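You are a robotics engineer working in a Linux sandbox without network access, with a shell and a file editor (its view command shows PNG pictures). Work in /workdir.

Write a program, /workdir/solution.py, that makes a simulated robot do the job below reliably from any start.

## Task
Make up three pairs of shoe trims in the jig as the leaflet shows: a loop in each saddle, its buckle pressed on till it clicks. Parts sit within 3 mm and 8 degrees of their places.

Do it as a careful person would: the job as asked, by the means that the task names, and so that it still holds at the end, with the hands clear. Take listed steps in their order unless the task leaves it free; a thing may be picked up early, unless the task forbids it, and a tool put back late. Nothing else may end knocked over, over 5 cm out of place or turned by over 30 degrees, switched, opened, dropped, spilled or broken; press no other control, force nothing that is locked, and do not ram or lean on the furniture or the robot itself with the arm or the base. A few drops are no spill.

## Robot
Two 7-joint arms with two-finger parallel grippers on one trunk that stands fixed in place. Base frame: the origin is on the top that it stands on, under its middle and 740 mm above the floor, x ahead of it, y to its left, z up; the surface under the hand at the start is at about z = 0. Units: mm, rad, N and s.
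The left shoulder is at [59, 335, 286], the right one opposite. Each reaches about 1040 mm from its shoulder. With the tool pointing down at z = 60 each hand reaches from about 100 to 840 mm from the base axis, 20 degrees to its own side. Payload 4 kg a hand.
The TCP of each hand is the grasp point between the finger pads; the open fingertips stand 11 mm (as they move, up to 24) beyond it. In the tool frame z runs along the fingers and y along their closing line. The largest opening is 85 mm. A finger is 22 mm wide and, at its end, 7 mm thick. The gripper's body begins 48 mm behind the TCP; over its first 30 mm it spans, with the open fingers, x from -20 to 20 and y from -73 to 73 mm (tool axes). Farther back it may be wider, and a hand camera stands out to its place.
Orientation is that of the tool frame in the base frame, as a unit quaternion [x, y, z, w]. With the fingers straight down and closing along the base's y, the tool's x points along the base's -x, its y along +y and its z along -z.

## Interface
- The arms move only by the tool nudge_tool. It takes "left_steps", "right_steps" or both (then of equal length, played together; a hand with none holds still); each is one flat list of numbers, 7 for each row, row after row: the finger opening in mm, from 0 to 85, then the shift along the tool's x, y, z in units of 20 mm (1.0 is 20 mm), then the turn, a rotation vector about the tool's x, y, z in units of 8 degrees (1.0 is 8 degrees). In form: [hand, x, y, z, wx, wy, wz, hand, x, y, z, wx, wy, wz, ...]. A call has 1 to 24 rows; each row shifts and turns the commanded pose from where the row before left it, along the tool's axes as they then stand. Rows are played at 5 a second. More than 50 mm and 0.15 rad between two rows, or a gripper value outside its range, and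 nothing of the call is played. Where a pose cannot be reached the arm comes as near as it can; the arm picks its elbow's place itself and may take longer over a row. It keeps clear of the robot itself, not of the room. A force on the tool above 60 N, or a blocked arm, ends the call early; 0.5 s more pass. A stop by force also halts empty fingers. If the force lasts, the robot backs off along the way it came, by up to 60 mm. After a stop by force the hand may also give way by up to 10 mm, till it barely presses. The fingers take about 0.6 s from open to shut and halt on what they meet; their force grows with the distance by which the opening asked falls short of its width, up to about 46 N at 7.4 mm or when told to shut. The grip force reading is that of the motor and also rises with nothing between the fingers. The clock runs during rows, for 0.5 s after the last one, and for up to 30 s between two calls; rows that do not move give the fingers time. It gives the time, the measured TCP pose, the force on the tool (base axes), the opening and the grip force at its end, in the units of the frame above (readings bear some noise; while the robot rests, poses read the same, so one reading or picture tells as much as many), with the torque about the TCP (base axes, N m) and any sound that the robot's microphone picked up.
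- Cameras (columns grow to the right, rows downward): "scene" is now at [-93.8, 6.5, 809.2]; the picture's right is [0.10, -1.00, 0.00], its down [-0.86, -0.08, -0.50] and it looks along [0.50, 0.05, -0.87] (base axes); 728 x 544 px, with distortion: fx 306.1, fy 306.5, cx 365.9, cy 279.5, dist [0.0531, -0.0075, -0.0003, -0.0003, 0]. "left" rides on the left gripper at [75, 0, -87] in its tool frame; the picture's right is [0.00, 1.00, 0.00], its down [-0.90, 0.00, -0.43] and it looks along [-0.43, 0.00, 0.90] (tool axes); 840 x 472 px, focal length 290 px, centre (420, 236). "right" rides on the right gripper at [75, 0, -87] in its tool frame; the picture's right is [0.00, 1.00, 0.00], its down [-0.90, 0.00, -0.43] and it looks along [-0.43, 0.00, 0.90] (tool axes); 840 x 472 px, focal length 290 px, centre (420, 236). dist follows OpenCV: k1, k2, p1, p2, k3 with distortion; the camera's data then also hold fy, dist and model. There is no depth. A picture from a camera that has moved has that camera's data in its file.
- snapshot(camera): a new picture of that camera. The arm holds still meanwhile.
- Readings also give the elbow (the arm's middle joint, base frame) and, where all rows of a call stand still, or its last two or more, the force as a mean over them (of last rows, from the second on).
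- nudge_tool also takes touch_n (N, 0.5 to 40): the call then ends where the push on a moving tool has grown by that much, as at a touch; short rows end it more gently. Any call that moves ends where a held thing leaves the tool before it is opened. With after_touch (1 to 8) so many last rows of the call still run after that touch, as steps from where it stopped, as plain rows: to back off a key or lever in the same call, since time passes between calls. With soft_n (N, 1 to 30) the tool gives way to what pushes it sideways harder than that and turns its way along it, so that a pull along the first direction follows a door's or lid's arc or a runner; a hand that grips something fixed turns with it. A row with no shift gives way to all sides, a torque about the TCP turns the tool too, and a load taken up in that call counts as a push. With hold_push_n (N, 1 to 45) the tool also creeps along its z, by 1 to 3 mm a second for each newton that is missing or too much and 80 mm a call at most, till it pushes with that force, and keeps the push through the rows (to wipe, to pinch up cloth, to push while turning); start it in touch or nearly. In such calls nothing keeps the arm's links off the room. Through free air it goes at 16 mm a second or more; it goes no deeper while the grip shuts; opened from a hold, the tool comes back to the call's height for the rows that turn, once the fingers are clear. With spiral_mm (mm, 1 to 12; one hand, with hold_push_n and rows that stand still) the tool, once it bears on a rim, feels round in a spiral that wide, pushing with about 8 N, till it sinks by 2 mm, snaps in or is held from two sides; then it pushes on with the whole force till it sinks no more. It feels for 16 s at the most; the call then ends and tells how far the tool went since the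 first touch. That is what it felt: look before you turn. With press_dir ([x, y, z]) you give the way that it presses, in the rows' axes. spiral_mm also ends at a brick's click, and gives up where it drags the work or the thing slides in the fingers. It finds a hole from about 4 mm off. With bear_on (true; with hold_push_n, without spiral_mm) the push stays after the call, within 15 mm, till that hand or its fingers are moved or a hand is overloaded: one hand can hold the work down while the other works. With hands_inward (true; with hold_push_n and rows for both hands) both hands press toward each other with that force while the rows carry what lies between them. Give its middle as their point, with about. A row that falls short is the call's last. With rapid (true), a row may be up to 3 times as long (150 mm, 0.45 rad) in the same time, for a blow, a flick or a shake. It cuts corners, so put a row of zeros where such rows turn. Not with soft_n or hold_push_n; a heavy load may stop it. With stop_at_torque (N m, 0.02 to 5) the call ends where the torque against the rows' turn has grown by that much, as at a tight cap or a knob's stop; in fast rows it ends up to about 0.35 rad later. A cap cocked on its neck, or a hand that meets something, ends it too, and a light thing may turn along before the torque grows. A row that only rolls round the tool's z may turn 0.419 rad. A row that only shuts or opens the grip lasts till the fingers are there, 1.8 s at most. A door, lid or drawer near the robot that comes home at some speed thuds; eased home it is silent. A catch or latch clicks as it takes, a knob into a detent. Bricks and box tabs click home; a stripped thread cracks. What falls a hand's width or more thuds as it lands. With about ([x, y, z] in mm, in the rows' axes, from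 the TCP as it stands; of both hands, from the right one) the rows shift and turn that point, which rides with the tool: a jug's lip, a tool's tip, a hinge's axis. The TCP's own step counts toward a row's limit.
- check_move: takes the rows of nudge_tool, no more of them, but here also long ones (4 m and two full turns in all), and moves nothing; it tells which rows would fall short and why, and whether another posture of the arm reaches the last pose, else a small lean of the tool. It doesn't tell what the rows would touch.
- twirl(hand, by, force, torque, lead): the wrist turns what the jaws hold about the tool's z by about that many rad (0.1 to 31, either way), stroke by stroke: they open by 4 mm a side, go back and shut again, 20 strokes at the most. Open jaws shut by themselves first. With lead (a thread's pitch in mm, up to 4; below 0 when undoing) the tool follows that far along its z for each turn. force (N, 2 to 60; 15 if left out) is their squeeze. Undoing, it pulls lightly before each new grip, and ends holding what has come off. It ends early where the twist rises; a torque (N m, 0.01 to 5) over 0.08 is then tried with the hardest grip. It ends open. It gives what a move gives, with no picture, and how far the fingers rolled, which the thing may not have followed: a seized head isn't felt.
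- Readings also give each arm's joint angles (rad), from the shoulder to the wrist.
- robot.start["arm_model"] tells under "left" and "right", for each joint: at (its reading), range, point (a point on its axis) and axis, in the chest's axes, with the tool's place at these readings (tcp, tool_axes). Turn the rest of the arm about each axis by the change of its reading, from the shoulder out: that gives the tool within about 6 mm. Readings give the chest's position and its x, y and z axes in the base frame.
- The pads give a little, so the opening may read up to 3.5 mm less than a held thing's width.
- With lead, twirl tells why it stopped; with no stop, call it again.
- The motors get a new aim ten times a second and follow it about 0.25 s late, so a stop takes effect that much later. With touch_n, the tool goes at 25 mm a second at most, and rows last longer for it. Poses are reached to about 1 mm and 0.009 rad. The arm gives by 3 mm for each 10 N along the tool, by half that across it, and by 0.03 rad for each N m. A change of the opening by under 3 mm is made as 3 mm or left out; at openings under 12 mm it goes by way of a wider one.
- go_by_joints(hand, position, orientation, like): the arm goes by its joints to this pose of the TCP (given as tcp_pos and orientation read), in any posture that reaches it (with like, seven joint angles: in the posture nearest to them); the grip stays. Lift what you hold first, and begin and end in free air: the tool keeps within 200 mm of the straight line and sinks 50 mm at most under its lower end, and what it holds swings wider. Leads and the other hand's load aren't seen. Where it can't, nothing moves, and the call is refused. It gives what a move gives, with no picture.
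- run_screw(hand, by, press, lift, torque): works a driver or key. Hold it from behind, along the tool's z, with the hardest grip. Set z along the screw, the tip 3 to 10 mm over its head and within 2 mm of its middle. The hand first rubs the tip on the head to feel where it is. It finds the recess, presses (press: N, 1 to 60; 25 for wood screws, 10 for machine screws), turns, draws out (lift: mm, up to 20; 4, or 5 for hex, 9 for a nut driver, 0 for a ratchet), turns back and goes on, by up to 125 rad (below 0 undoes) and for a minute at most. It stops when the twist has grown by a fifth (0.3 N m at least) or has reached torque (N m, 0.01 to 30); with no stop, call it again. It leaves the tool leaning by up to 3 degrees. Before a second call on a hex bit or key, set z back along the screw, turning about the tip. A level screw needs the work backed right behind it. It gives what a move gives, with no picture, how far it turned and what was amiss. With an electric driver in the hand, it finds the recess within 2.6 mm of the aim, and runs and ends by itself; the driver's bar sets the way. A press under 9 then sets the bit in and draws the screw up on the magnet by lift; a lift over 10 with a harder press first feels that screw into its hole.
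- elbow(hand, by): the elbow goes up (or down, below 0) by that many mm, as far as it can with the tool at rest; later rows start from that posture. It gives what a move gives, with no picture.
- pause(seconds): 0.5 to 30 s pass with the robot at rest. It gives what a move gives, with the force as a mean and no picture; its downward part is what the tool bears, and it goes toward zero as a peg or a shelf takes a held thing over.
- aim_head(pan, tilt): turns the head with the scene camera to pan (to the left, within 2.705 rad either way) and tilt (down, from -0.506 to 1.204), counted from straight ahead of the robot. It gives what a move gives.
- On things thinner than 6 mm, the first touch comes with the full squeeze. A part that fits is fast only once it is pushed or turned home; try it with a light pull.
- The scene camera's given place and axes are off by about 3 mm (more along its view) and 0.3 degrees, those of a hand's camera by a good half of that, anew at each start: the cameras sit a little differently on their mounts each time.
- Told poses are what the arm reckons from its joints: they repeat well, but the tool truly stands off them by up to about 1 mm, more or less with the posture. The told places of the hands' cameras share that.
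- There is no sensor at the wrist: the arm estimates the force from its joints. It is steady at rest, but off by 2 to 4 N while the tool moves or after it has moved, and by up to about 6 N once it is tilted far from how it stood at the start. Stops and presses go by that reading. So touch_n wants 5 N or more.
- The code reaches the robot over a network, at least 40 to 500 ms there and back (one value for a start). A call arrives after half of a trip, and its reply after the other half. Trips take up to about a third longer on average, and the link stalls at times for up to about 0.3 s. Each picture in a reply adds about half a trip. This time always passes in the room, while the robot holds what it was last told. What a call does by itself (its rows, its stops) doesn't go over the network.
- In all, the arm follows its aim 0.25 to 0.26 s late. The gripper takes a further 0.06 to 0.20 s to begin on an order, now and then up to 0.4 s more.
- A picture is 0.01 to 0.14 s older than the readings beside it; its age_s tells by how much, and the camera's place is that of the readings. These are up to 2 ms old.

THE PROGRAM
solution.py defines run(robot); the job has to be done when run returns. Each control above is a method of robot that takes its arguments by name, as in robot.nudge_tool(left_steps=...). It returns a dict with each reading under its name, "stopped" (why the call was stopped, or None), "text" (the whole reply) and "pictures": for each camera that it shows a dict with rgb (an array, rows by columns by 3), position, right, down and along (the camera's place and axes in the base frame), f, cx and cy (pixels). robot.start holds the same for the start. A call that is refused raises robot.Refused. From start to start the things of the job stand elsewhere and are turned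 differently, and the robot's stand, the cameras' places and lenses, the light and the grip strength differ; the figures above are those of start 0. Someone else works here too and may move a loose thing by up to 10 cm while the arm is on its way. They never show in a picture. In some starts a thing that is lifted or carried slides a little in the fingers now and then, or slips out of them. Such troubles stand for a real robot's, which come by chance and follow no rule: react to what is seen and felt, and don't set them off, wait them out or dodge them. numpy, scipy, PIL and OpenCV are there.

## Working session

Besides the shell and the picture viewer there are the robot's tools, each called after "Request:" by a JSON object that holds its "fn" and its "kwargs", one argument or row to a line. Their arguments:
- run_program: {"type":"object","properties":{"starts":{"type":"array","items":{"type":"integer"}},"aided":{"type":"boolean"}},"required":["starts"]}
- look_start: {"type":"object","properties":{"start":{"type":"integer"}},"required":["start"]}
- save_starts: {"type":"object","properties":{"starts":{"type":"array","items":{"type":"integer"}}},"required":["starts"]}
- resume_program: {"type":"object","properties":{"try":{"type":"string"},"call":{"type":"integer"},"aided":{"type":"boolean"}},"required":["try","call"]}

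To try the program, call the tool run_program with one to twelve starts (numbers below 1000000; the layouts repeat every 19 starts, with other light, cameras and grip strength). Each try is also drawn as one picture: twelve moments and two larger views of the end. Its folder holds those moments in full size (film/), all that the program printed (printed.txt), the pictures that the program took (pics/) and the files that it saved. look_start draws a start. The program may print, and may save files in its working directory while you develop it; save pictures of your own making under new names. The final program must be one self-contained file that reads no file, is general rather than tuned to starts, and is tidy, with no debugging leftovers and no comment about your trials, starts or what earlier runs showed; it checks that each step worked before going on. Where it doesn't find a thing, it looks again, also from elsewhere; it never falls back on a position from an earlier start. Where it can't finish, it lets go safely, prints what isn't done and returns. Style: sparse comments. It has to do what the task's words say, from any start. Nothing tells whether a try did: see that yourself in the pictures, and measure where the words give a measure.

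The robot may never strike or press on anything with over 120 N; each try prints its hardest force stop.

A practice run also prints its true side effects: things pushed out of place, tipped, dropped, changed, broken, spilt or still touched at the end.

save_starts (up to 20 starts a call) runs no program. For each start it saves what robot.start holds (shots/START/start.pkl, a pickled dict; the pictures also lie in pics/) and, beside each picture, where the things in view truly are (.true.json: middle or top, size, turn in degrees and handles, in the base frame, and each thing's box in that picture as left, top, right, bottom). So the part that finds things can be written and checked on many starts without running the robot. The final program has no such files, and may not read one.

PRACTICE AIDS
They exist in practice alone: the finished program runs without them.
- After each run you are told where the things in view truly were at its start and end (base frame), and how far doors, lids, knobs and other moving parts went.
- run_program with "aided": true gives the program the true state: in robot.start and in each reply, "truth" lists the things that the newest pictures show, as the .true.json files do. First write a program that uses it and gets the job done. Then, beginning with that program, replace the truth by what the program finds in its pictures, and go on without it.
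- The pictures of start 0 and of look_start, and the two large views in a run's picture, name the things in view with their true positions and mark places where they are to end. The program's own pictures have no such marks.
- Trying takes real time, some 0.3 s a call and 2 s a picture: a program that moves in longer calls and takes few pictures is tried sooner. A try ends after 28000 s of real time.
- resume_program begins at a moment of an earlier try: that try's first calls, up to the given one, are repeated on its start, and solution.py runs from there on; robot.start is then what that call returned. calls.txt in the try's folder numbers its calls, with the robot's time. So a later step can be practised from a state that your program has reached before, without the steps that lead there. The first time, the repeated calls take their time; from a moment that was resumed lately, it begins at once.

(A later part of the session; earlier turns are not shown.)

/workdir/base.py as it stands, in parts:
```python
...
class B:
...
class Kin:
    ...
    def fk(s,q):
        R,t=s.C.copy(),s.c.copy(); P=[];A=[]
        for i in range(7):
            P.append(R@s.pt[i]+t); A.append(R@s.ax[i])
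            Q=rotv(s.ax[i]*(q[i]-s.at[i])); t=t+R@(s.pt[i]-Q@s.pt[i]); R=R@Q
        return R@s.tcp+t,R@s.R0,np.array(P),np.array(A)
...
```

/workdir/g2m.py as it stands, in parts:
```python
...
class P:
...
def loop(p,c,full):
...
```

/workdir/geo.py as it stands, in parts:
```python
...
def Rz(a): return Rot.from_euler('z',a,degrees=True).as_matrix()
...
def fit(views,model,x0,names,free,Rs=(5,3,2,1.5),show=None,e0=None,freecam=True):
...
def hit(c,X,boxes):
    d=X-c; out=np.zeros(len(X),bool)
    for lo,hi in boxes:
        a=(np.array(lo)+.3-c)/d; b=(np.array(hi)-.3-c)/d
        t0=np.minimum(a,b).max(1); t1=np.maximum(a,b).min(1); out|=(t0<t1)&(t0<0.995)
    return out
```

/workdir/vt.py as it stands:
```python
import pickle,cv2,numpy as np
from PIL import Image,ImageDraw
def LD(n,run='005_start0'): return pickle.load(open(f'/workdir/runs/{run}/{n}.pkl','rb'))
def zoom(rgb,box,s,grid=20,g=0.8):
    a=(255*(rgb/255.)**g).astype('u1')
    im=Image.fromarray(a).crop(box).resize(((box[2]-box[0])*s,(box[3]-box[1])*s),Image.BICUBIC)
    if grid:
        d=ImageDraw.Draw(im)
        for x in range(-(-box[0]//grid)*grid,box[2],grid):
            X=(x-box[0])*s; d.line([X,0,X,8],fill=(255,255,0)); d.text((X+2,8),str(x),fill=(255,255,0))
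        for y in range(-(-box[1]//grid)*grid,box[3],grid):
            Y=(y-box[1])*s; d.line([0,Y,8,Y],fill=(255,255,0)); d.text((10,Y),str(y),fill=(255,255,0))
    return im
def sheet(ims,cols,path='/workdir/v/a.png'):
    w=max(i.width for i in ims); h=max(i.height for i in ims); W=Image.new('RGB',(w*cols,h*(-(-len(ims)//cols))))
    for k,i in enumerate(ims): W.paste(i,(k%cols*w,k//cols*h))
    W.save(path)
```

Request:
{"fn": "resume_program", "kwargs": {
  "try": "006_start0",
  "call": 56,
  "aided": true
}}

```text
start 0: the program ran to its end; ended at 120 s after 64 calls; force stops 0; side effects: tj buckle black1 is still touched; picture: runs/011_start0/film.png
truly, at the start (base frame, mm): slotted loop middle [364.0, 112.0, 21.0], turned -100.0 degrees; slotted loop middle [374.0, 234.0, 15.0], turned -141.0 degrees; slotted loop middle [222.0, -106.0, 12.0], turned 19.0 degrees; slotted loop middle [368.0, 330.0, 6.0], turned 0.0 degrees; slotted loop middle [274.0, 214.0, 24.0], turned 145.0 degrees; slotted loop middle [265.0, 328.0, 6.0], turned -172.0 degrees; pronged buckle middle [203.0, -307.0, 23.0], turned -12.0 degrees; pronged buckle middle [313.0, -204.0, 23.0], turned -11.0 degrees; pronged buckle middle [224.0, -189.0, 23.0], turned -10.0 degrees; pronged buckle middle [302.0, -263.0, 23.0], turned -9.0 degrees; pronged buckle middle [214.0, -248.0, 23.0], turned -8.0 degrees; pronged buckle middle [292.0, -322.0, 23.0], turned -7.0 degrees; leaflet middle [562.0, -81.0, 133.0], turned -100.0 degrees; buckle rest middle [258.0, -255.0, 9.0], turned -100.0 degrees; loop rest middle [285.0, 194.0, 9.0], turned -81.0 degrees; gauge peg middle [355.0, 416.0, 45.0], turned -90.0 degrees
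truly, at the end (base frame, mm): slotted loop middle [364.0, 112.0, 21.0], turned -100.0 degrees; slotted loop middle [374.0, 234.0, 15.0], turned -141.0 degrees; slotted loop middle [222.0, -106.0, 12.0], turned 19.0 degrees; slotted loop middle [355.0, 0.0, 32.0], turned 0.0 degrees; slotted loop middle [274.0, 214.0, 24.0], turned 145.0 degrees; slotted loop middle [265.0, 328.0, 6.0], turned -172.0 degrees; pronged buckle middle [203.0, -307.0, 23.0], turned -12.0 degrees; pronged buckle middle [355.0, 0.0, 53.0], turned 0.0 degrees; pronged buckle middle [224.0, -189.0, 23.0], turned -10.0 degrees; pronged buckle middle [302.0, -263.0, 23.0], turned -9.0 degrees; pronged buckle middle [214.0, -248.0, 23.0], turned -8.0 degrees; pronged buckle middle [292.0, -322.0, 23.0], turned -7.0 degrees; leaflet middle [562.0, -81.0, 133.0], turned -100.0 degrees; loop rest middle [285.0, 194.0, 9.0], turned -81.0 degrees; buckle rest middle [258.0, -255.0, 9.0], turned -100.0 degrees; leather swatch middle [357.0, -650.0, 19.0], turned -90.0 degrees
5 F [-1.6, -0.6, -1.2] w 28.9  stopped in row 10 (l
 hold 356.5 -2.6 63.4 F [-2.3, 1.9, 9.0] w 28.9  
    [('loop', [355.0, 0.0, 32.0], 0.0, 0), ('buck', [356.0, -2.0, 41.0], 0.0, 1)]
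 up 355.6 -2.3 77.2 F [0.1, -0.1, -1.0] w 28.9  
    [('loop', [355.0, 0.0, 32.0], 0.0, 0), ('buck', [355.0, -2.0, 55.0], 0.0, 1)]
== 1.6 0 0 356.6 0.1 80.1 F [0.5, 0.0, -0.6] w 28.9  
 down 356.4 1.0 69.8 F [-1.4, 0.5, 0.6] w 28.9  
 touch 356.9 0.1 61.5 F [-1.9, -0.4, -0.4] w 28.9  stopped in row 13 (l
 hold 356.9 -0.2 61.2 F [-3.4, 1.4, 7.6] w 28.9  
    [('loop', [356.0, 0.0, 32.0], 0.0, 1), ('buck', [356.0, 0.0, 39.0], 0.0, 1)]
 up 357.3 0.6 74.6 F [-2.4, -0.6, -2.3] w 28.9  
    [('loop', [355.0, 0.0, 32.0], 0.0, 0), ('buck', [357.0, 0.0, 52.0], 0.0, 1)]
== 0 1.6 0 355.7 2.4 80.0 F [-2.4, -0.6, -2.4] w 28.9  
 down 354.9 1.9 70.5 F [-1.2, -0.7, -1.4] w 28.9  
 touch 355.4 1.7 63.5 F [-1.3, -0.3, 0.8] w 28.9  stopped in row 10 (l
 hold 356.5 0.6 61.2 F [-2.7, 0.9, 7.6] w 28.9  
    [('loop', [355.0, 0.0, 32.0], 0.0, 0), ('buck', [356.0, 1.0, 39.0], 0.0, 1)]
 up 355.4 1.6 74.5 F [-2.8, 0.3, 0.1] w 28.9  
    [('loop', [355.0, 0.0, 32.0], 0.0, 0), ('buck', [354.0, 2.0, 53.0], 0.0, 1)]
== -1.6 0 0 354.2 -0.3 79.9 F [-0.7, -0.2, 1.0] w 28.9  
 down 353.7 0.9 69.4 F [-0.5, 0.3, 0.4] w 28.9  
 touch 354.5 -0.4 63.6 F [-0.2, -0.4, 1.2] w 28.9  stopped in row 11 (l
 hold 354.7 0.2 61.2 F [-0.7, 1.0, 3.7] w 28.9  
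    [('loop', [354.0, 0.0, 32.0], 0.0, 1), ('buck', [354.0, 0.0, 39.0], 0.0, 1)]
 up 353.3 0.6 78.3 F [2.3, 0.1, -0.2] w 28.9  
    [('loop', [355.0, 0.0, 32.0], 0.0, 0), ('buck', [353.0, 1.0, 56.0], 0.0, 1)]
== 0 -1.6 0 355.1 -1.3 79.5 F [1.6, 0.4, -0.3] w 28.9  
 down 355.1 -1.3 69.5 F [0.3, -0.6, -0.4] w 28.9  
 touch 355.8 -0.5 61.3 F [-0.6, -1.2, 0.6] w 28.9  stopped in row 13 (l
 hold 355.8 -1.0 61.2 F [-0.5, 1.3, 8.9] w 28.9  
    [('loop', [355.0, -1.0, 32.0], 0.0, 1), ('buck', [355.0, -1.0, 39.0], 0.0, 1)]
 up 355.4 -1.7 74.6 F [0.5, 1.3, -0.1] w 28.9  
    [('loop', [355.0, 0.0, 32.0], 0.0, 0), ('buck', [355.0, -2.0, 53.0], 0.0, 1)]
== 0 0 0 355.3 0.0 80.4 F [0.4, 0.2, 0.7] w 28.9  
 down 355.0 0.7 69.9 F [-0.2, -1.5, 0.0] w 28.9  
 touch 355.6 -0.2 61.3 F [-0.7, -0.6, 0.3] w 28.9  stopped in row 13 (l
 hold 356.2 -0.4 60.7 F [-1.1, 1.0, 8.2] w 28.9  
    [('loop', [355.0, -1.0, 32.0], 0.0, 1), ('buck', [355.0, 0.0, 39.0], 0.0, 1)]
 up 355.5 0.2 74.5 F [-1.1, -1.5, -0.6] w 28.9  
    [('loop', [355.0, 0.0, 32.0], 0.0, 0), ('buck', [355.0, 1.0, 53.0], 0.0, 1)]
```

```bash
cd /workdir && cat runs/011_start0/printed.txt | grep -v ' down'
```

```text
s 355.4 -0.0 66.9 F [1.9, -1.5, 0.0] w 28.9  
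    [('loop', [355.0, 0.0, 32.0], 0.0, 0), ('buck', [355.0, 0.0, 45.0], 0.0, 1)]
== 3.2 0 0 358.2 0.5 79.8 F [0.8, -0.7, -1.1] w 28.9  
 touch 358.9 0.0 63.9 F [0.7, -0.1, -0.4] w 28.9  stopped in row 10 (l
 hold 359.4 -0.6 63.5 F [0.6, 0.6, 7.6] w 28.9  
    [('loop', [355.0, 0.0, 32.0], 0.0, 0), ('buck', [359.0, -1.0, 41.0], 0.0, 1)]
 up 359.0 0.2 77.1 F [-0.4, -0.9, -1.0] w 28.9  
    [('loop', [355.0, 0.0, 32.0], 0.0, 0), ('buck', [358.0, 0.0, 55.0], 0.0, 1)]
== 0 3.2 0 355.6 3.8 79.6 F [-0.2, -1.1, 0.7] w 28.9  
 touch 355.6 2.7 63.4 F [-2.0, -2.3, 0.9] w 28.9  stopped in row 10 (l
 hold 356.3 1.6 63.4 F [-2.0, -3.0, 6.7] w 28.9  
    [('loop', [355.0, 0.0, 32.0], 0.0, 0), ('buck', [356.0, 2.0, 41.0], 0.0, 1)]
 up 355.9 3.8 78.1 F [-0.2, -1.9, -3.0] w 28.9  
    [('loop', [355.0, 0.0, 32.0], 0.0, 0), ('buck', [355.0, 4.0, 56.0], 0.0, 1)]
== -2.4 0 0 353.6 0.3 80.0 F [-0.2, -1.7, -1.9] w 28.9  
 touch 353.0 -0.1 63.7 F [-0.3, -1.3, -0.9] w 28.9  stopped in row 11 (l
 hold 354.7 -0.7 63.9 F [-1.0, -0.4, 8.3] w 28.9  
    [('loop', [355.0, 0.0, 32.0], 0.0, 0), ('buck', [354.0, -1.0, 41.0], 0.0, 1)]
 up 352.6 -0.3 76.6 F [-0.4, -0.5, -3.7] w 28.9  
    [('loop', [355.0, 0.0, 32.0], 0.0, 0), ('buck', [352.0, 0.0, 54.0], 0.0, 1)]
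== 0 -2.4 0 355.2 -2.8 80.1 F [-0.8, -0.5, -2.8] w 28.9  
 touch 355.9 -2.2 63.5 F [-1.6, -0.6, -1.2] w 28.9  stopped in row 10 (l
 hold 356.5 -2.6 63.4 F [-2.3, 1.9, 9.0] w 28.9  
    [('loop', [355.0, 0.0, 32.0], 0.0, 0), ('buck', [356.0, -2.0, 41.0], 0.0, 1)]
 up 355.6 -2.3 77.2 F [0.1, -0.1, -1.0] w 28.9  
    [('loop', [355.0, 0.0, 32.0], 0.0, 0), ('buck', [355.0, -2.0, 55.0], 0.0, 1)]
== 1.6 0 0 356.6 0.1 80.1 F [0.5, 0.0, -0.6] w 28.9  
 touch 356.9 0.1 61.5 F [-1.9, -0.4, -0.4] w 28.9  stopped in row 13 (l
 hold 356.9 -0.2 61.2 F [-3.4, 1.4, 7.6] w 28.9  
    [('loop', [356.0, 0.0, 32.0], 0.0, 1), ('buck', [356.0, 0.0, 39.0], 0.0, 1)]
 up 357.3 0.6 74.6 F [-2.4, -0.6, -2.3] w 28.9  
    [('loop', [355.0, 0.0, 32.0], 0.0, 0), ('buck', [357.0, 0.0, 52.0], 0.0, 1)]
== 0 1.6 0 355.7 2.4 80.0 F [-2.4, -0.6, -2.4] w 28.9  
 touch 355.4 1.7 63.5 F [-1.3, -0.3, 0.8] w 28.9  stopped in row 10 (l
 hold 356.5 0.6 61.2 F [-2.7, 0.9, 7.6] w 28.9  
    [('loop', [355.0, 0.0, 32.0], 0.0, 0), ('buck', [356.0, 1.0, 39.0], 0.0, 1)]
 up 355.4 1.6 74.5 F [-2.8, 0.3, 0.1] w 28.9  
    [('loop', [355.0, 0.0, 32.0], 0.0, 0), ('buck', [354.0, 2.0, 53.0], 0.0, 1)]
== -1.6 0 0 354.2 -0.3 79.9 F [-0.7, -0.2, 1.0] w 28.9  
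 touch 354.5 -0.4 63.6 F [-0.2, -0.4, 1.2] w 28.9  stopped in row 11 (l
 hold 354.7 0.2 61.2 F [-0.7, 1.0, 3.7] w 28.9  
    [('loop', [354.0, 0.0, 32.0], 0.0, 1), ('buck', [354.0, 0.0, 39.0], 0.0, 1)]
 up 353.3 0.6 78.3 F [2.3, 0.1, -0.2] w 28.9  
    [('loop', [355.0, 0.0, 32.0], 0.0, 0), ('buck', [353.0, 1.0, 56.0], 0.0, 1)]
== 0 -1.6 0 355.1 -1.3 79.5 F [1.6, 0.4, -0.3] w 28.9  
 touch 355.8 -0.5 61.3 F [-0.6, -1.2, 0.6] w 28.9  stopped in row 13 (l
 hold 355.8 -1.0 61.2 F [-0.5, 1.3, 8.9] w 28.9  
    [('loop', [355.0, -1.0, 32.0], 0.0, 1), ('buck', [355.0, -1.0, 39.0], 0.0, 1)]
 up 355.4 -1.7 74.6 F [0.5, 1.3, -0.1] w 28.9  
    [('loop', [355.0, 0.0, 32.0], 0.0, 0), ('buck', [355.0, -2.0, 53.0], 0.0, 1)]
== 0 0 0 355.3 0.0 80.4 F [0.4, 0.2, 0.7] w 28.9  
 touch 355.6 -0.2 61.3 F [-0.7, -0.6, 0.3] w 28.9  stopped in row 13 (l
 hold 356.2 -0.4 60.7 F [-1.1, 1.0, 8.2] w 28.9  
    [('loop', [355.0, -1.0, 32.0], 0.0, 1), ('buck', [355.0, 0.0, 39.0], 0.0, 1)]
 up 355.5 0.2 74.5 F [-1.1, -1.5, -0.6] w 28.9  
    [('loop', [355.0, 0.0, 32.0], 0.0, 0), ('buck', [355.0, 1.0, 53.0], 0.0, 1)]
```

```bash
cd /workdir && cat > /tmp/k.py <<'E'
exec(open('base.py').read())
np.set_printoptions(precision=3,suppress=True,linewidth=200)
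for st in (0,13):
  s=pickle.load(open(f'shots/{st}/start.pkl','rb'))
  for h in('left','right'):
    k=Kin(s,h); p,R,P,A=k.fk(np.zeros(7)); print(h,p,R.ravel()); print(np.c_[P,A,k.lim]) if st==0 else 0
print(s['text'][:3000])
print(s['arm_model']['left'].keys(), s['arm_model'].keys())
E
python /tmp/k.py; python -c "
import json;print(json.dumps(json.load(open('/workdir/shots/0/pics/000_left.true.json')))[:600])"
```

```text
left [  60.019  328.949 1330.559] [-1. -0. -0.  0. -1.  0. -0.  0.  1.]
[[  59.966  330.188  157.6      0.       0.      -1.      -3.054    3.054]
 [  59.969  335.525  285.9      0.       1.       0.      -2.199    2.199]
 [  59.92   341.96   496.337    0.       0.       1.      -3.054    3.054]
 [  60.007  335.632  706.71     0.       1.      -0.       0.035    2.531]
 [  60.007  329.22   915.102    0.       0.       1.      -3.054    3.054]
 [  60.079  329.114 1021.058    0.       1.      -0.      -2.042    2.042]
 [  60.023  328.935 1188.459   -0.       0.       1.      -3.054    3.054]]
right [  59.798 -328.521 1330.634] [-1. -0. -0.  0. -1. -0. -0. -0.  1.]
[[  59.834 -329.812  157.6      0.       0.       1.      -3.054    3.054]
 [  59.772 -335.186  285.9      0.       1.       0.      -2.199    2.199]
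 [  59.799 -341.545  496.395   -0.      -0.      -1.      -3.054    3.054]
 [  59.762 -335.174  706.733    0.       1.      -0.       0.035    2.531]
 [  59.8   -328.835  915.167   -0.       0.      -1.      -3.054    3.054]
 [  59.798 -328.685 1021.132    0.       1.       0.      -2.042    2.042]
 [  59.772 -328.505 1188.533    0.       0.      -1.      -3.054    3.054]]
left [  60.335  328.339 1330.166] [-1. -0. -0.  0. -1. -0. -0. -0.  1.]
right [  60.098 -328.874 1330.251] [-1. -0.  0.  0. -1.  0.  0.  0.  1.]
time: 0.0
left_tcp_pos: [542.5, -20.5, 297.5]
left_orientation: [0.0, 1.0, 0.0, -0.001]
left_ft_force: [0.0, 0.0, 0.0]
left_torque: [0.0, 0.0, 0.0]
left_grip_width: 85.0
left_grasp_force: 0.1
left_joint angles: [0.569, 0.744, -0.152, 0.799, 0.103, 1.604, 2.464]
left_elbow: [302.3, 181.0, 596.1]
right_tcp_pos: [67.4, -805.4, 270.2]
right_orientation: [0.0, 1.0, 0.0, 0.0]
right_ft_force: [0.0, 0.0, 0.0]
right_torque: [0.0, 0.0, 0.0]
right_grip_width: 85.0
right_grasp_force: 0.0
right_joint angles: [-1.346, 0.431, 0.325, 1.442, -0.14, 1.292, -1.461]
right_elbow: [94.1, -504.1, 666.9]
chest position: [0.1, -0.2, 285.6]
chest axes: [[1.0, -0.0002, 0.0], [0.0002, 1.0, 0.0], [0.0, 0.0, 1.0]]
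head pan, tilt: [-0.812, 1.201]
dict_keys(['at', 'range', 'point', 'axis', 'slides', 'tcp', 'tool_axes']) dict_keys(['left', 'right'])
{"time_s": 0.0, "things": [{"name": "slotted loop", "centre": [364.0, 112.0, 21.0], "size": [66.0, 29.0, 12.0], "yaw": -100.0, "tilt": 6, "foot_top_z": [12.0, 30.0], "box": [350, 91, 405, 126]}, {"name": "slotted loop", "centre": [374.0, 234.0, 15.0], "size": [66.0, 29.0, 12.0], "yaw": -141.0, "tilt": 17, "foot_top_z": [-1.0, 31.0], "box": [452, 87, 497, 143]}, {"name": "slotted loop", "centre": [222.0, -106.0, 12.0], "size": [66.0, 29.0, 12.0], "yaw": 19.0, "tilt": 11, "foot_top_z": [-1.0, 25.0]}, {"name": "slotted loop", "centre": [368.0, 330.0, 6.0], "size": [66.0, 29.0, 12.0], "yaw": 0.0, 
```

View /workdir/runs/006_start0/film.png

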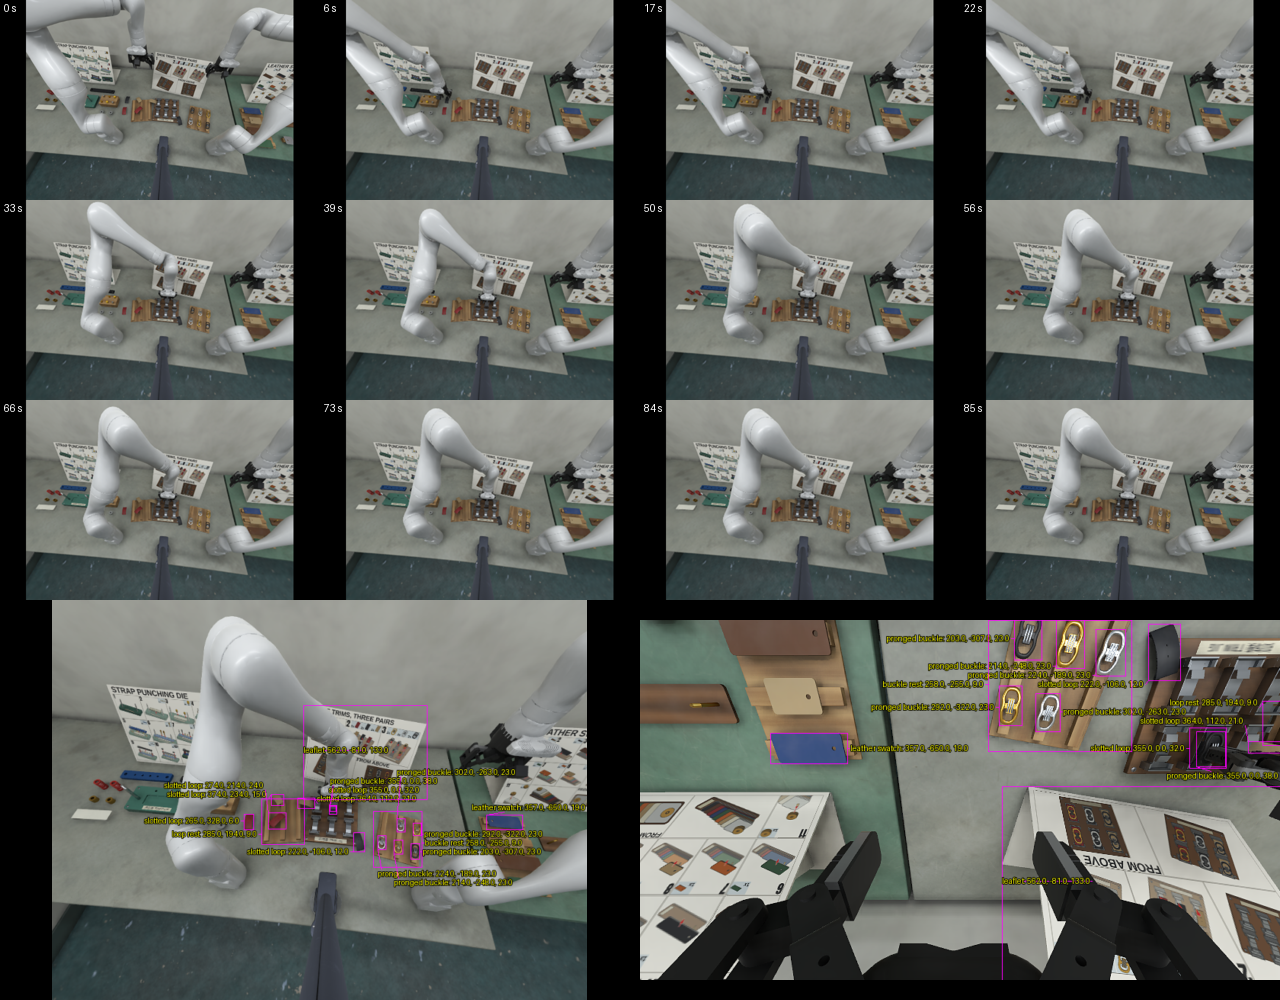

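```bash
mkdir -p /workdir/src && cd /workdir/src && cat > p1_geom.py <<'E'
"""Make up three pairs of shoe trims: a loop into each saddle of the jig, then a buckle onto each loop.

Lengths are in mm, poses are 4 x 4 matrices in the base frame, and most helpers work on stacks of them.
"""
import itertools

import cv2
import numpy as np
from scipy.interpolate import CubicSpline
from scipy.optimize import least_squares
from scipy.spatial.transform import Rotation

X, Y, Z = np.eye(3)
DEG = np.pi / 180


# ---------------------------------------------------------------- poses

def pose(shift=(0, 0, 0), turn=(0, 0, 0)):
    """The pose with this translation and rotation vector."""
    shift, turn = np.broadcast_arrays(np.asarray(shift, float), np.asarray(turn, float))
    T = np.zeros(shift.shape[:-1] + (4, 4))
    T[..., :3, :3] = Rotation.from_rotvec(turn.reshape(-1, 3).copy()).as_matrix().reshape(T[..., :3, :3].shape)
    T[..., :3, 3], T[..., 3, 3] = shift, 1
    return T


def spin(axis, angle):
    return pose(turn=np.asarray(angle)[..., None] * axis)


def frame(x, y, z, origin):
    T = np.zeros(np.shape(x)[:-1] + (4, 4))
    T[..., :3, :], T[..., 3, 3] = np.stack(np.broadcast_arrays(x, y, z, origin), -1), 1
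    return T


def inv(T):
    return np.linalg.inv(T)


def moved(T, points):
    return points @ np.swapaxes(T[..., :3, :3], -1, -2) + T[..., None, :3, 3]


def turned(T, vectors):
    return vectors @ np.swapaxes(T[..., :3, :3], -1, -2)


def rotvec(T):
    return Rotation.from_matrix(T[:3, :3]).as_rotvec()


def norm(v):
    return np.linalg.norm(v, axis=-1)


def unit(v):
    return v / np.maximum(norm(v), 1e-9)[..., None]


def dot(a, b):
    return (a * b).sum(-1)


def grid(*axes):
    return np.array(list(itertools.product(*axes)), float)


def wrap(angle):
    return (angle + np.pi) % (2 * np.pi) - np.pi
E
cat > p2_view.py <<'E'


# ---------------------------------------------------------------- pictures

AREA = (0, 640, -800, 800)
CAMERA = frame(Y, unit(np.array([-.9027, 0, -.4303])), unit(np.array([-.4303, 0, .9027])), np.array([75, 0, -87.4]))


def fingertip(opening):
    """How far the fingertips stand beyond the TCP."""
    return np.interp(opening, [0, 15, 29, 40, 55, 70, 85], [23.8, 24.1, 23.5, 22.3, 19.9, 16.2, 10.8])


def cells(area, step):
    return np.stack(np.meshgrid(np.arange(area[0], area[1], step), np.arange(area[2], area[3], step), indexing='ij'), -1)


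class Lens:
    """What is learnt about one camera: how it sits on its mount, and the colour it gives the table."""

    def __init__(self):
        self.offset, self.table = np.eye(4), None


class View:
    def __init__(self, picture, lens, opening=None):
        self.rgb, self.lens, self.opening = picture['rgb'], lens, opening
        self.told = frame(*(np.array(picture[k], float) for k in ('right', 'down', 'along', 'position')))
        self.focal = np.array([picture['f'], picture.get('fy', picture['f'])])
        self.centre = np.array([picture['cx'], picture['cy']]) - .5
        self.radial = picture.get('dist', (0, 0))[:2]

    @property
    def camera(self):
        return self.told @ self.lens.offset

    def pixels(self, points):
        p = moved(inv(self.camera), points)
        a = p[..., :2] / np.maximum(p[..., 2:], 1)
        r2 = np.minimum(dot(a, a), 4)[..., None]
        return self.centre + self.focal * a * (1 + self.radial[0] * r2 + self.radial[1] * r2 ** 2)

    def shows(self, uv):
        """Which pixels lie in the picture and clear of the fingers."""
        ok = ((uv > 4) & (uv < np.array(self.rgb.shape[1::-1]) - 5)).all(-1)
        if self.opening is None:
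            return ok
        tip = moved(inv(CAMERA), np.array([[11, 0, fingertip(self.opening)]]))[0]
        a = (uv - self.centre) / self.focal
        between = (abs(a[..., 0]) < (self.opening / 2 + 1) / 135) & (a[..., 1] < .5)
        return ok & ((a[..., 1] < tip[1] / tip[2] - .015) | between)

    def sample(self, image, uv):
        flat = uv.reshape(-1, uv.shape[-2], 2).astype('f4')
        out = cv2.remap(image, flat, None, cv2.INTER_LINEAR, borderMode=cv2.BORDER_REPLICATE)
        return out.reshape(uv.shape[:-1] + image.shape[2:])

    def from_above(self, image, area, step, z):
        """The image as it would look from straight above if all lay at height z, and where that is known."""
        xy = cells(area, step)
        uv = self.pixels(np.dstack([xy, np.full(xy.shape[:2], z)]))
        return self.sample(image, uv), self.shows(uv)
E
cat > /tmp/t1.py <<'E'
import pickle,time
from PIL import Image
exec(open('src/p1_geom.py').read()); exec(open('src/p2_view.py').read())
def find_jig(view):
    step=3; area=(60,600,-650,650)
    top,ok=view.from_above(view.rgb.astype('f4').mean(2),area,step,12)
    top=np.log(top+20)
    best=(0,None)
    xy=cells((-150,151,-150,151),step)
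    for yaw in np.arange(-48,49,3)*DEG:
        x,y=np.moveaxis(xy@spin(Z,yaw)[:2,:2],-1,0)
        plate=(abs(x+11.7)<94.2)&(abs(y)<99.7); ring=(abs(x+11.7)<109)&(abs(y)<115)
        t=np.where((abs(x+94.5)<8)&(abs(y)<60),1.2,np.where(plate,-1,0)).astype('f4')
        t=np.where(ring,t-t[ring].mean(),0).astype('f4'); m=ring.astype('f4')
        f=lambda a,k:cv2.filter2D(a,-1,k)
        var=f(top*top,m)-f(top,m)**2/m.sum()
        s=f(top,t)/np.sqrt(np.maximum(var,1)*(t*t).sum())*ok
        i=np.unravel_index(s.argmax(),s.shape)
        if s[i]>best[0]:
            s2=s.copy(); s2[max(0,i[0]-20):i[0]+20,max(0,i[1]-20):i[1]+20]=0
            best=(s[i],cells(area,step)[i],yaw/DEG,s2.max())
    return best
def leaflets(view,x0):
    step=4; area=(x0,720,-800,800)
    img=view.rgb.astype('f4')
    tab,ok=view.from_above(img,(100,450,-500,500),4,0); table=np.median(tab[ok],0)
    top,ok=view.from_above(img,area,step,0); r=top/table
    white=((r.min(2)>1.22)&(r.max(2)<1.3*r.min(2))&ok).astype('u1')
    white=cv2.morphologyEx(white,cv2.MORPH_CLOSE,np.ones((5,5),'u1')); white=cv2.morphologyEx(white,cv2.MORPH_OPEN,np.ones((3,5),'u1'))
    front=np.where(white.any(0),x0+step*white.argmax(0),720)
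    im=top.copy(); im[white>0]*=[1,.6,.6]; im[np.minimum((front-x0)//step,len(im)-1),np.arange(len(front))]=[0,0,255]
    return table,im[::-1,::-1]
ims=[]
for i in list(range(21))+[36,39,58,1017]:
    s=pickle.load(open(f'shots/{i}/start.pkl','rb')); v=View(s['pictures']['scene'],Lens())
    t=time.time(); b=find_jig(v); tab,im=leaflets(v,340); ims.append(im); print(i,np.round(b[0],2),b[1],round(b[2]),np.round(b[3],2),tab,round(time.time()-t,1))
ims+=[ims[0]*0]*2
Image.fromarray(np.vstack([np.hstack(ims[k:k+3]) for k in range(0,27,3)]).clip(0,255).astype('u1')).save('v/a.png')
E
cd /workdir && python /tmp/t1.py
```

```text
0 0.43 [588  19] 45 0.36 [102.759766 102.828125  92.717285] 0.3
1 0.58 [ 60 643] 45 0.4 [114.740234 106.03516   90.67969 ] 0.3
2 0.55 [  60 -650] -45 0.52 [137.0625  134.17871 118.35547] 0.3
3 0.5 [ 318 -554] -3 0.45 [115.9375   109.833984  94.125   ] 0.3
4 0.52 [  60 -644] -45 0.44 [101.68359  97.35156  84.71826] 0.3
5 0.53 [  60 -650] -45 0.47 [121.5625   111.4209    99.759766] 0.3
6 0.44 [ 294 -569] -21 0.39 [129.23047 115.33789  95.51611] 0.3
7 0.62 [ 60 649] -45 0.38 [133.82227 129.82031 114.75   ] 0.3
8 0.51 [312  94] 0 0.5 [125.35742  121.063965 107.5459  ] 0.3
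9 0.52 [ 60 640] 45 0.49 [119.04834 112.18945 100.53516] 0.3
10 0.5 [306  43] 0 0.42 [131.44336  115.87158   94.895996] 0.3
11 0.46 [312  55] 0 0.43 [123.03125  118.18701  110.229004] 0.3
12 0.64 [ 69 643] 45 0.38 [133.04297 121.20215 102.41211] 0.3
13 0.52 [ 246 -650] 0 0.49 [145.5664  132.48633 114.71094] 0.3
14 0.45 [ 330 -650] 0 0.44 [125.25   117.4375  98.25  ] 0.3
15 0.49 [ 306 -539] 0 0.46 [149.25977 142.19043 118.03125] 0.3
16 0.66 [  60 -650] -45 0.64 [131.2539 128.1914 110.2959] 0.3
17 0.61 [ 63 649] -45 0.5 [136.875   119.56055  96.1875 ] 0.3
18 0.51 [ 312 -539] 0 0.43 [126.21875 112.48486  92.71973] 0.3
19 0.5 [ 258 -635] -45 0.42 [152.2749  144.50098 120.14551] 0.3
20 0.51 [ 60 646] -45 0.31 [144.42236  129.97119  112.711426] 0.3
36 0.57 [ 60 646] -45 0.44 [138.04688  132.60254  114.140625] 0.3
39 0.64 [  60 -650] -45 0.61 [132.20312 126.37891 107.47363] 0.3
58 0.64 [  60 -650] -45 0.58 [115.71094 109.76465  96.99365] 0.3
1017 0.49 [318  49] 0 0.47 [144.      137.00293 125.6875 ] 0.3
```

View /workdir/v/a.png

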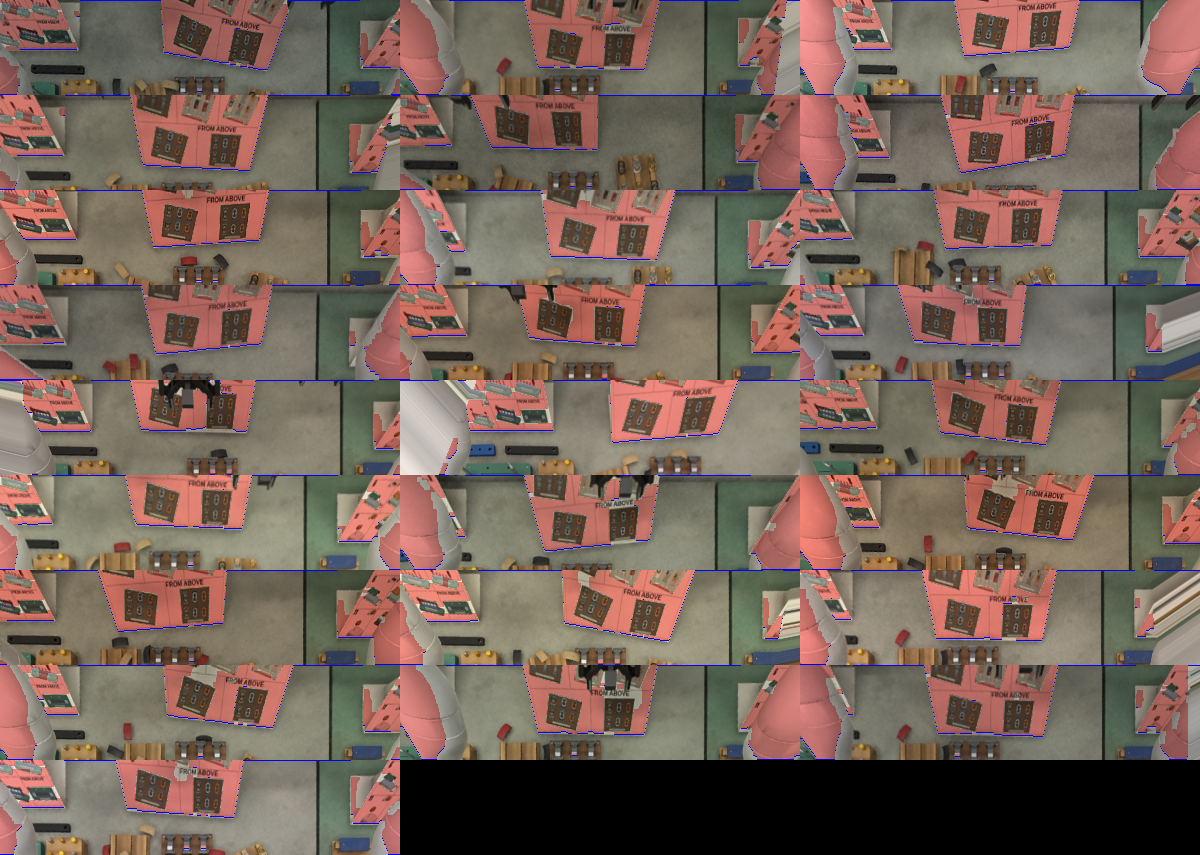

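```bash
cd /workdir && python -c "
from vt import *
sheet([zoom(LD(n)['rgb'],(100,0,740,330),1,grid=0) for n in ('j28','j29','j30','j48','j49','j40')],2)
import numpy as np
sheet([Image.open('v/a.png'),]+[],1)
im=Image.open('v/a.png'); W=Image.new('RGB',(1280,990+236*2)); W.paste(im,(0,0))
for k,o in enumerate((85,70,55,40,29,0)):
    r=pickle.load(open(f'runs/003_start0/fing{o}.pkl','rb'))['pictures']; p=list(r.values())[0]
    W.paste(Image.fromarray(p['rgb']).resize((420,236)),(k%3*425,990+k//3*236))
W.save('v/a.png')
"
```

```text
(no output)
```

View /workdir/v/a.png

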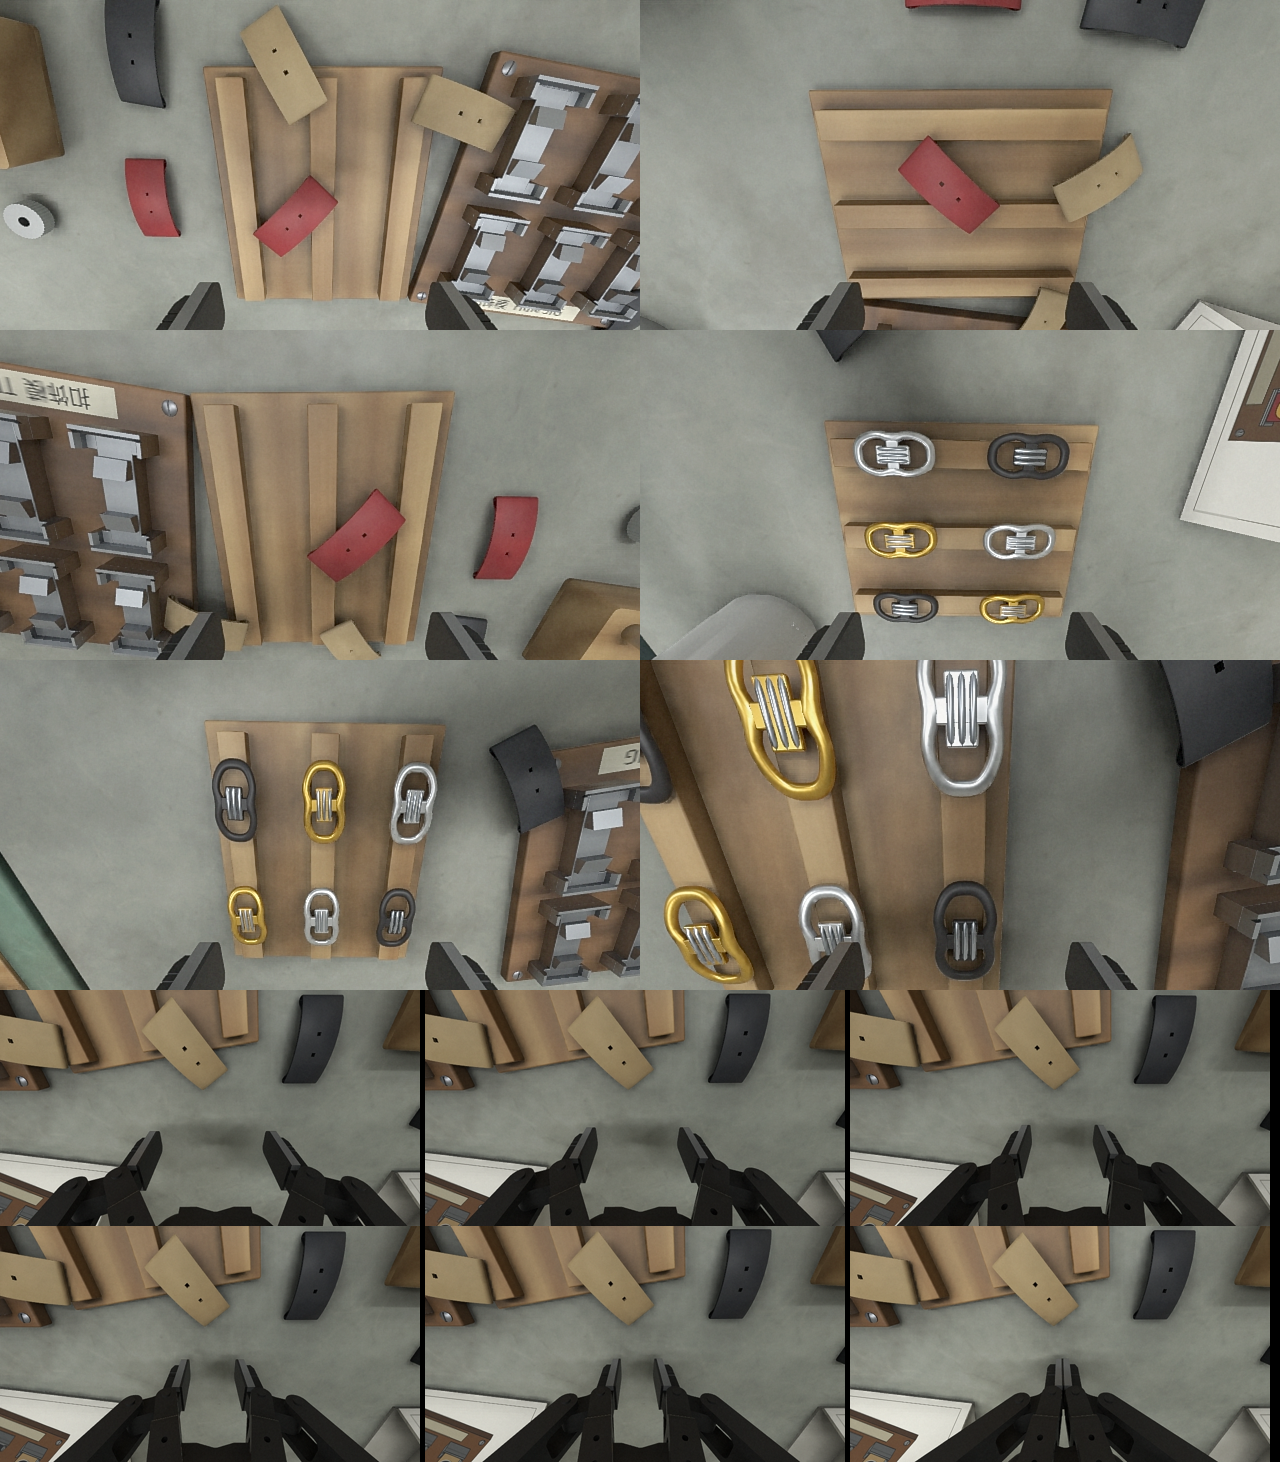

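```bash
cd /workdir && cat > /tmp/t2.py <<'E'
import sys; sys.path.insert(0,'/workdir')
from g2m import *
def rest(p,c,full):
    q=P(p); S=[];B=[([-q.L,-q.W,0],[q.L,q.W,q.h])]
    def rect(x,y0,y1,z,n,m):
        for s in(-1,1): S.append(([s*x,y0,z],[s*x,y1,z],m))
        for y in(y0,y1): S.append(([-x,y,z],[x,y,z],n))
    rect(q.L,-q.W,q.W,q.h,20,20)
    for k in(-1,0,1): rect(q.l,k*q.p-q.w,k*q.p+q.w,q.H,20,3); B.append(([-q.l,k*q.p-q.w,0],[q.l,k*q.p+q.w,q.H]))
    X=[];T=[]
    for a,b,n in S:
        a=np.array(a);b=np.array(b); X.append(a+(b-a)*((np.arange(n)+.5)/n)[:,None]); T.append(np.tile((b-a)/np.linalg.norm(b-a),(n,1)))
    X=np.concatenate(X);T=np.concatenate(T); R=Rz(q.yaw); t=np.array([q.x,q.y,0])
    return X@R.T+t,T@R.T,(~hit((c-t)@R,X,B) if full else None),None
for ids,x,y,yaw in(((28,29,30,23,24,25),285,194,9),((48,49,40,41,42,43),258,-255,-10)):
    V=[LD(f'j{i}') for i in ids]
    p=dict(x=x,y=y,yaw=yaw,L=95,W=80,h=6,l=85,p=60,w=9,H=18)
    p,_=fit(V,rest,p,None,list(p),Rs=(5,3,2,1.5),e0=e,freecam=False)
E
python /tmp/t2.py
```

```text
5 960 med 0.284 [-2.38 -0.78  0.55  0.41  0.4   0.13 -0.3 ]
3 954 med 0.286 [-2.38 -0.78  0.55  0.41  0.4   0.13 -0.3 ]
2 950 med 0.268 [-2.38 -0.78  0.55  0.41  0.4   0.13 -0.3 ]
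1.5 943 med 0.258 [-2.38 -0.78  0.55  0.41  0.4   0.13 -0.3 ]
{'x': 285.24, 'y': 194.2, 'yaw': 9.19, 'L': 94.73, 'W': 79.44, 'h': 5.64, 'l': 87.89, 'p': 60.13, 'w': 8.75, 'H': 17.59}
5 902 med 0.456 [-2.38 -0.78  0.55  0.41  0.4   0.13 -0.3 ]
3 870 med 0.383 [-2.38 -0.78  0.55  0.41  0.4   0.13 -0.3 ]
2 847 med 0.357 [-2.38 -0.78  0.55  0.41  0.4   0.13 -0.3 ]
1.5 828 med 0.345 [-2.38 -0.78  0.55  0.41  0.4   0.13 -0.3 ]
{'x': 258.26, 'y': -255.0, 'yaw': -9.88, 'L': 95.12, 'W': 79.85, 'h': 5.01, 'l': 87.74, 'p': 59.92, 'w': 8.73, 'H': 17.8}
```

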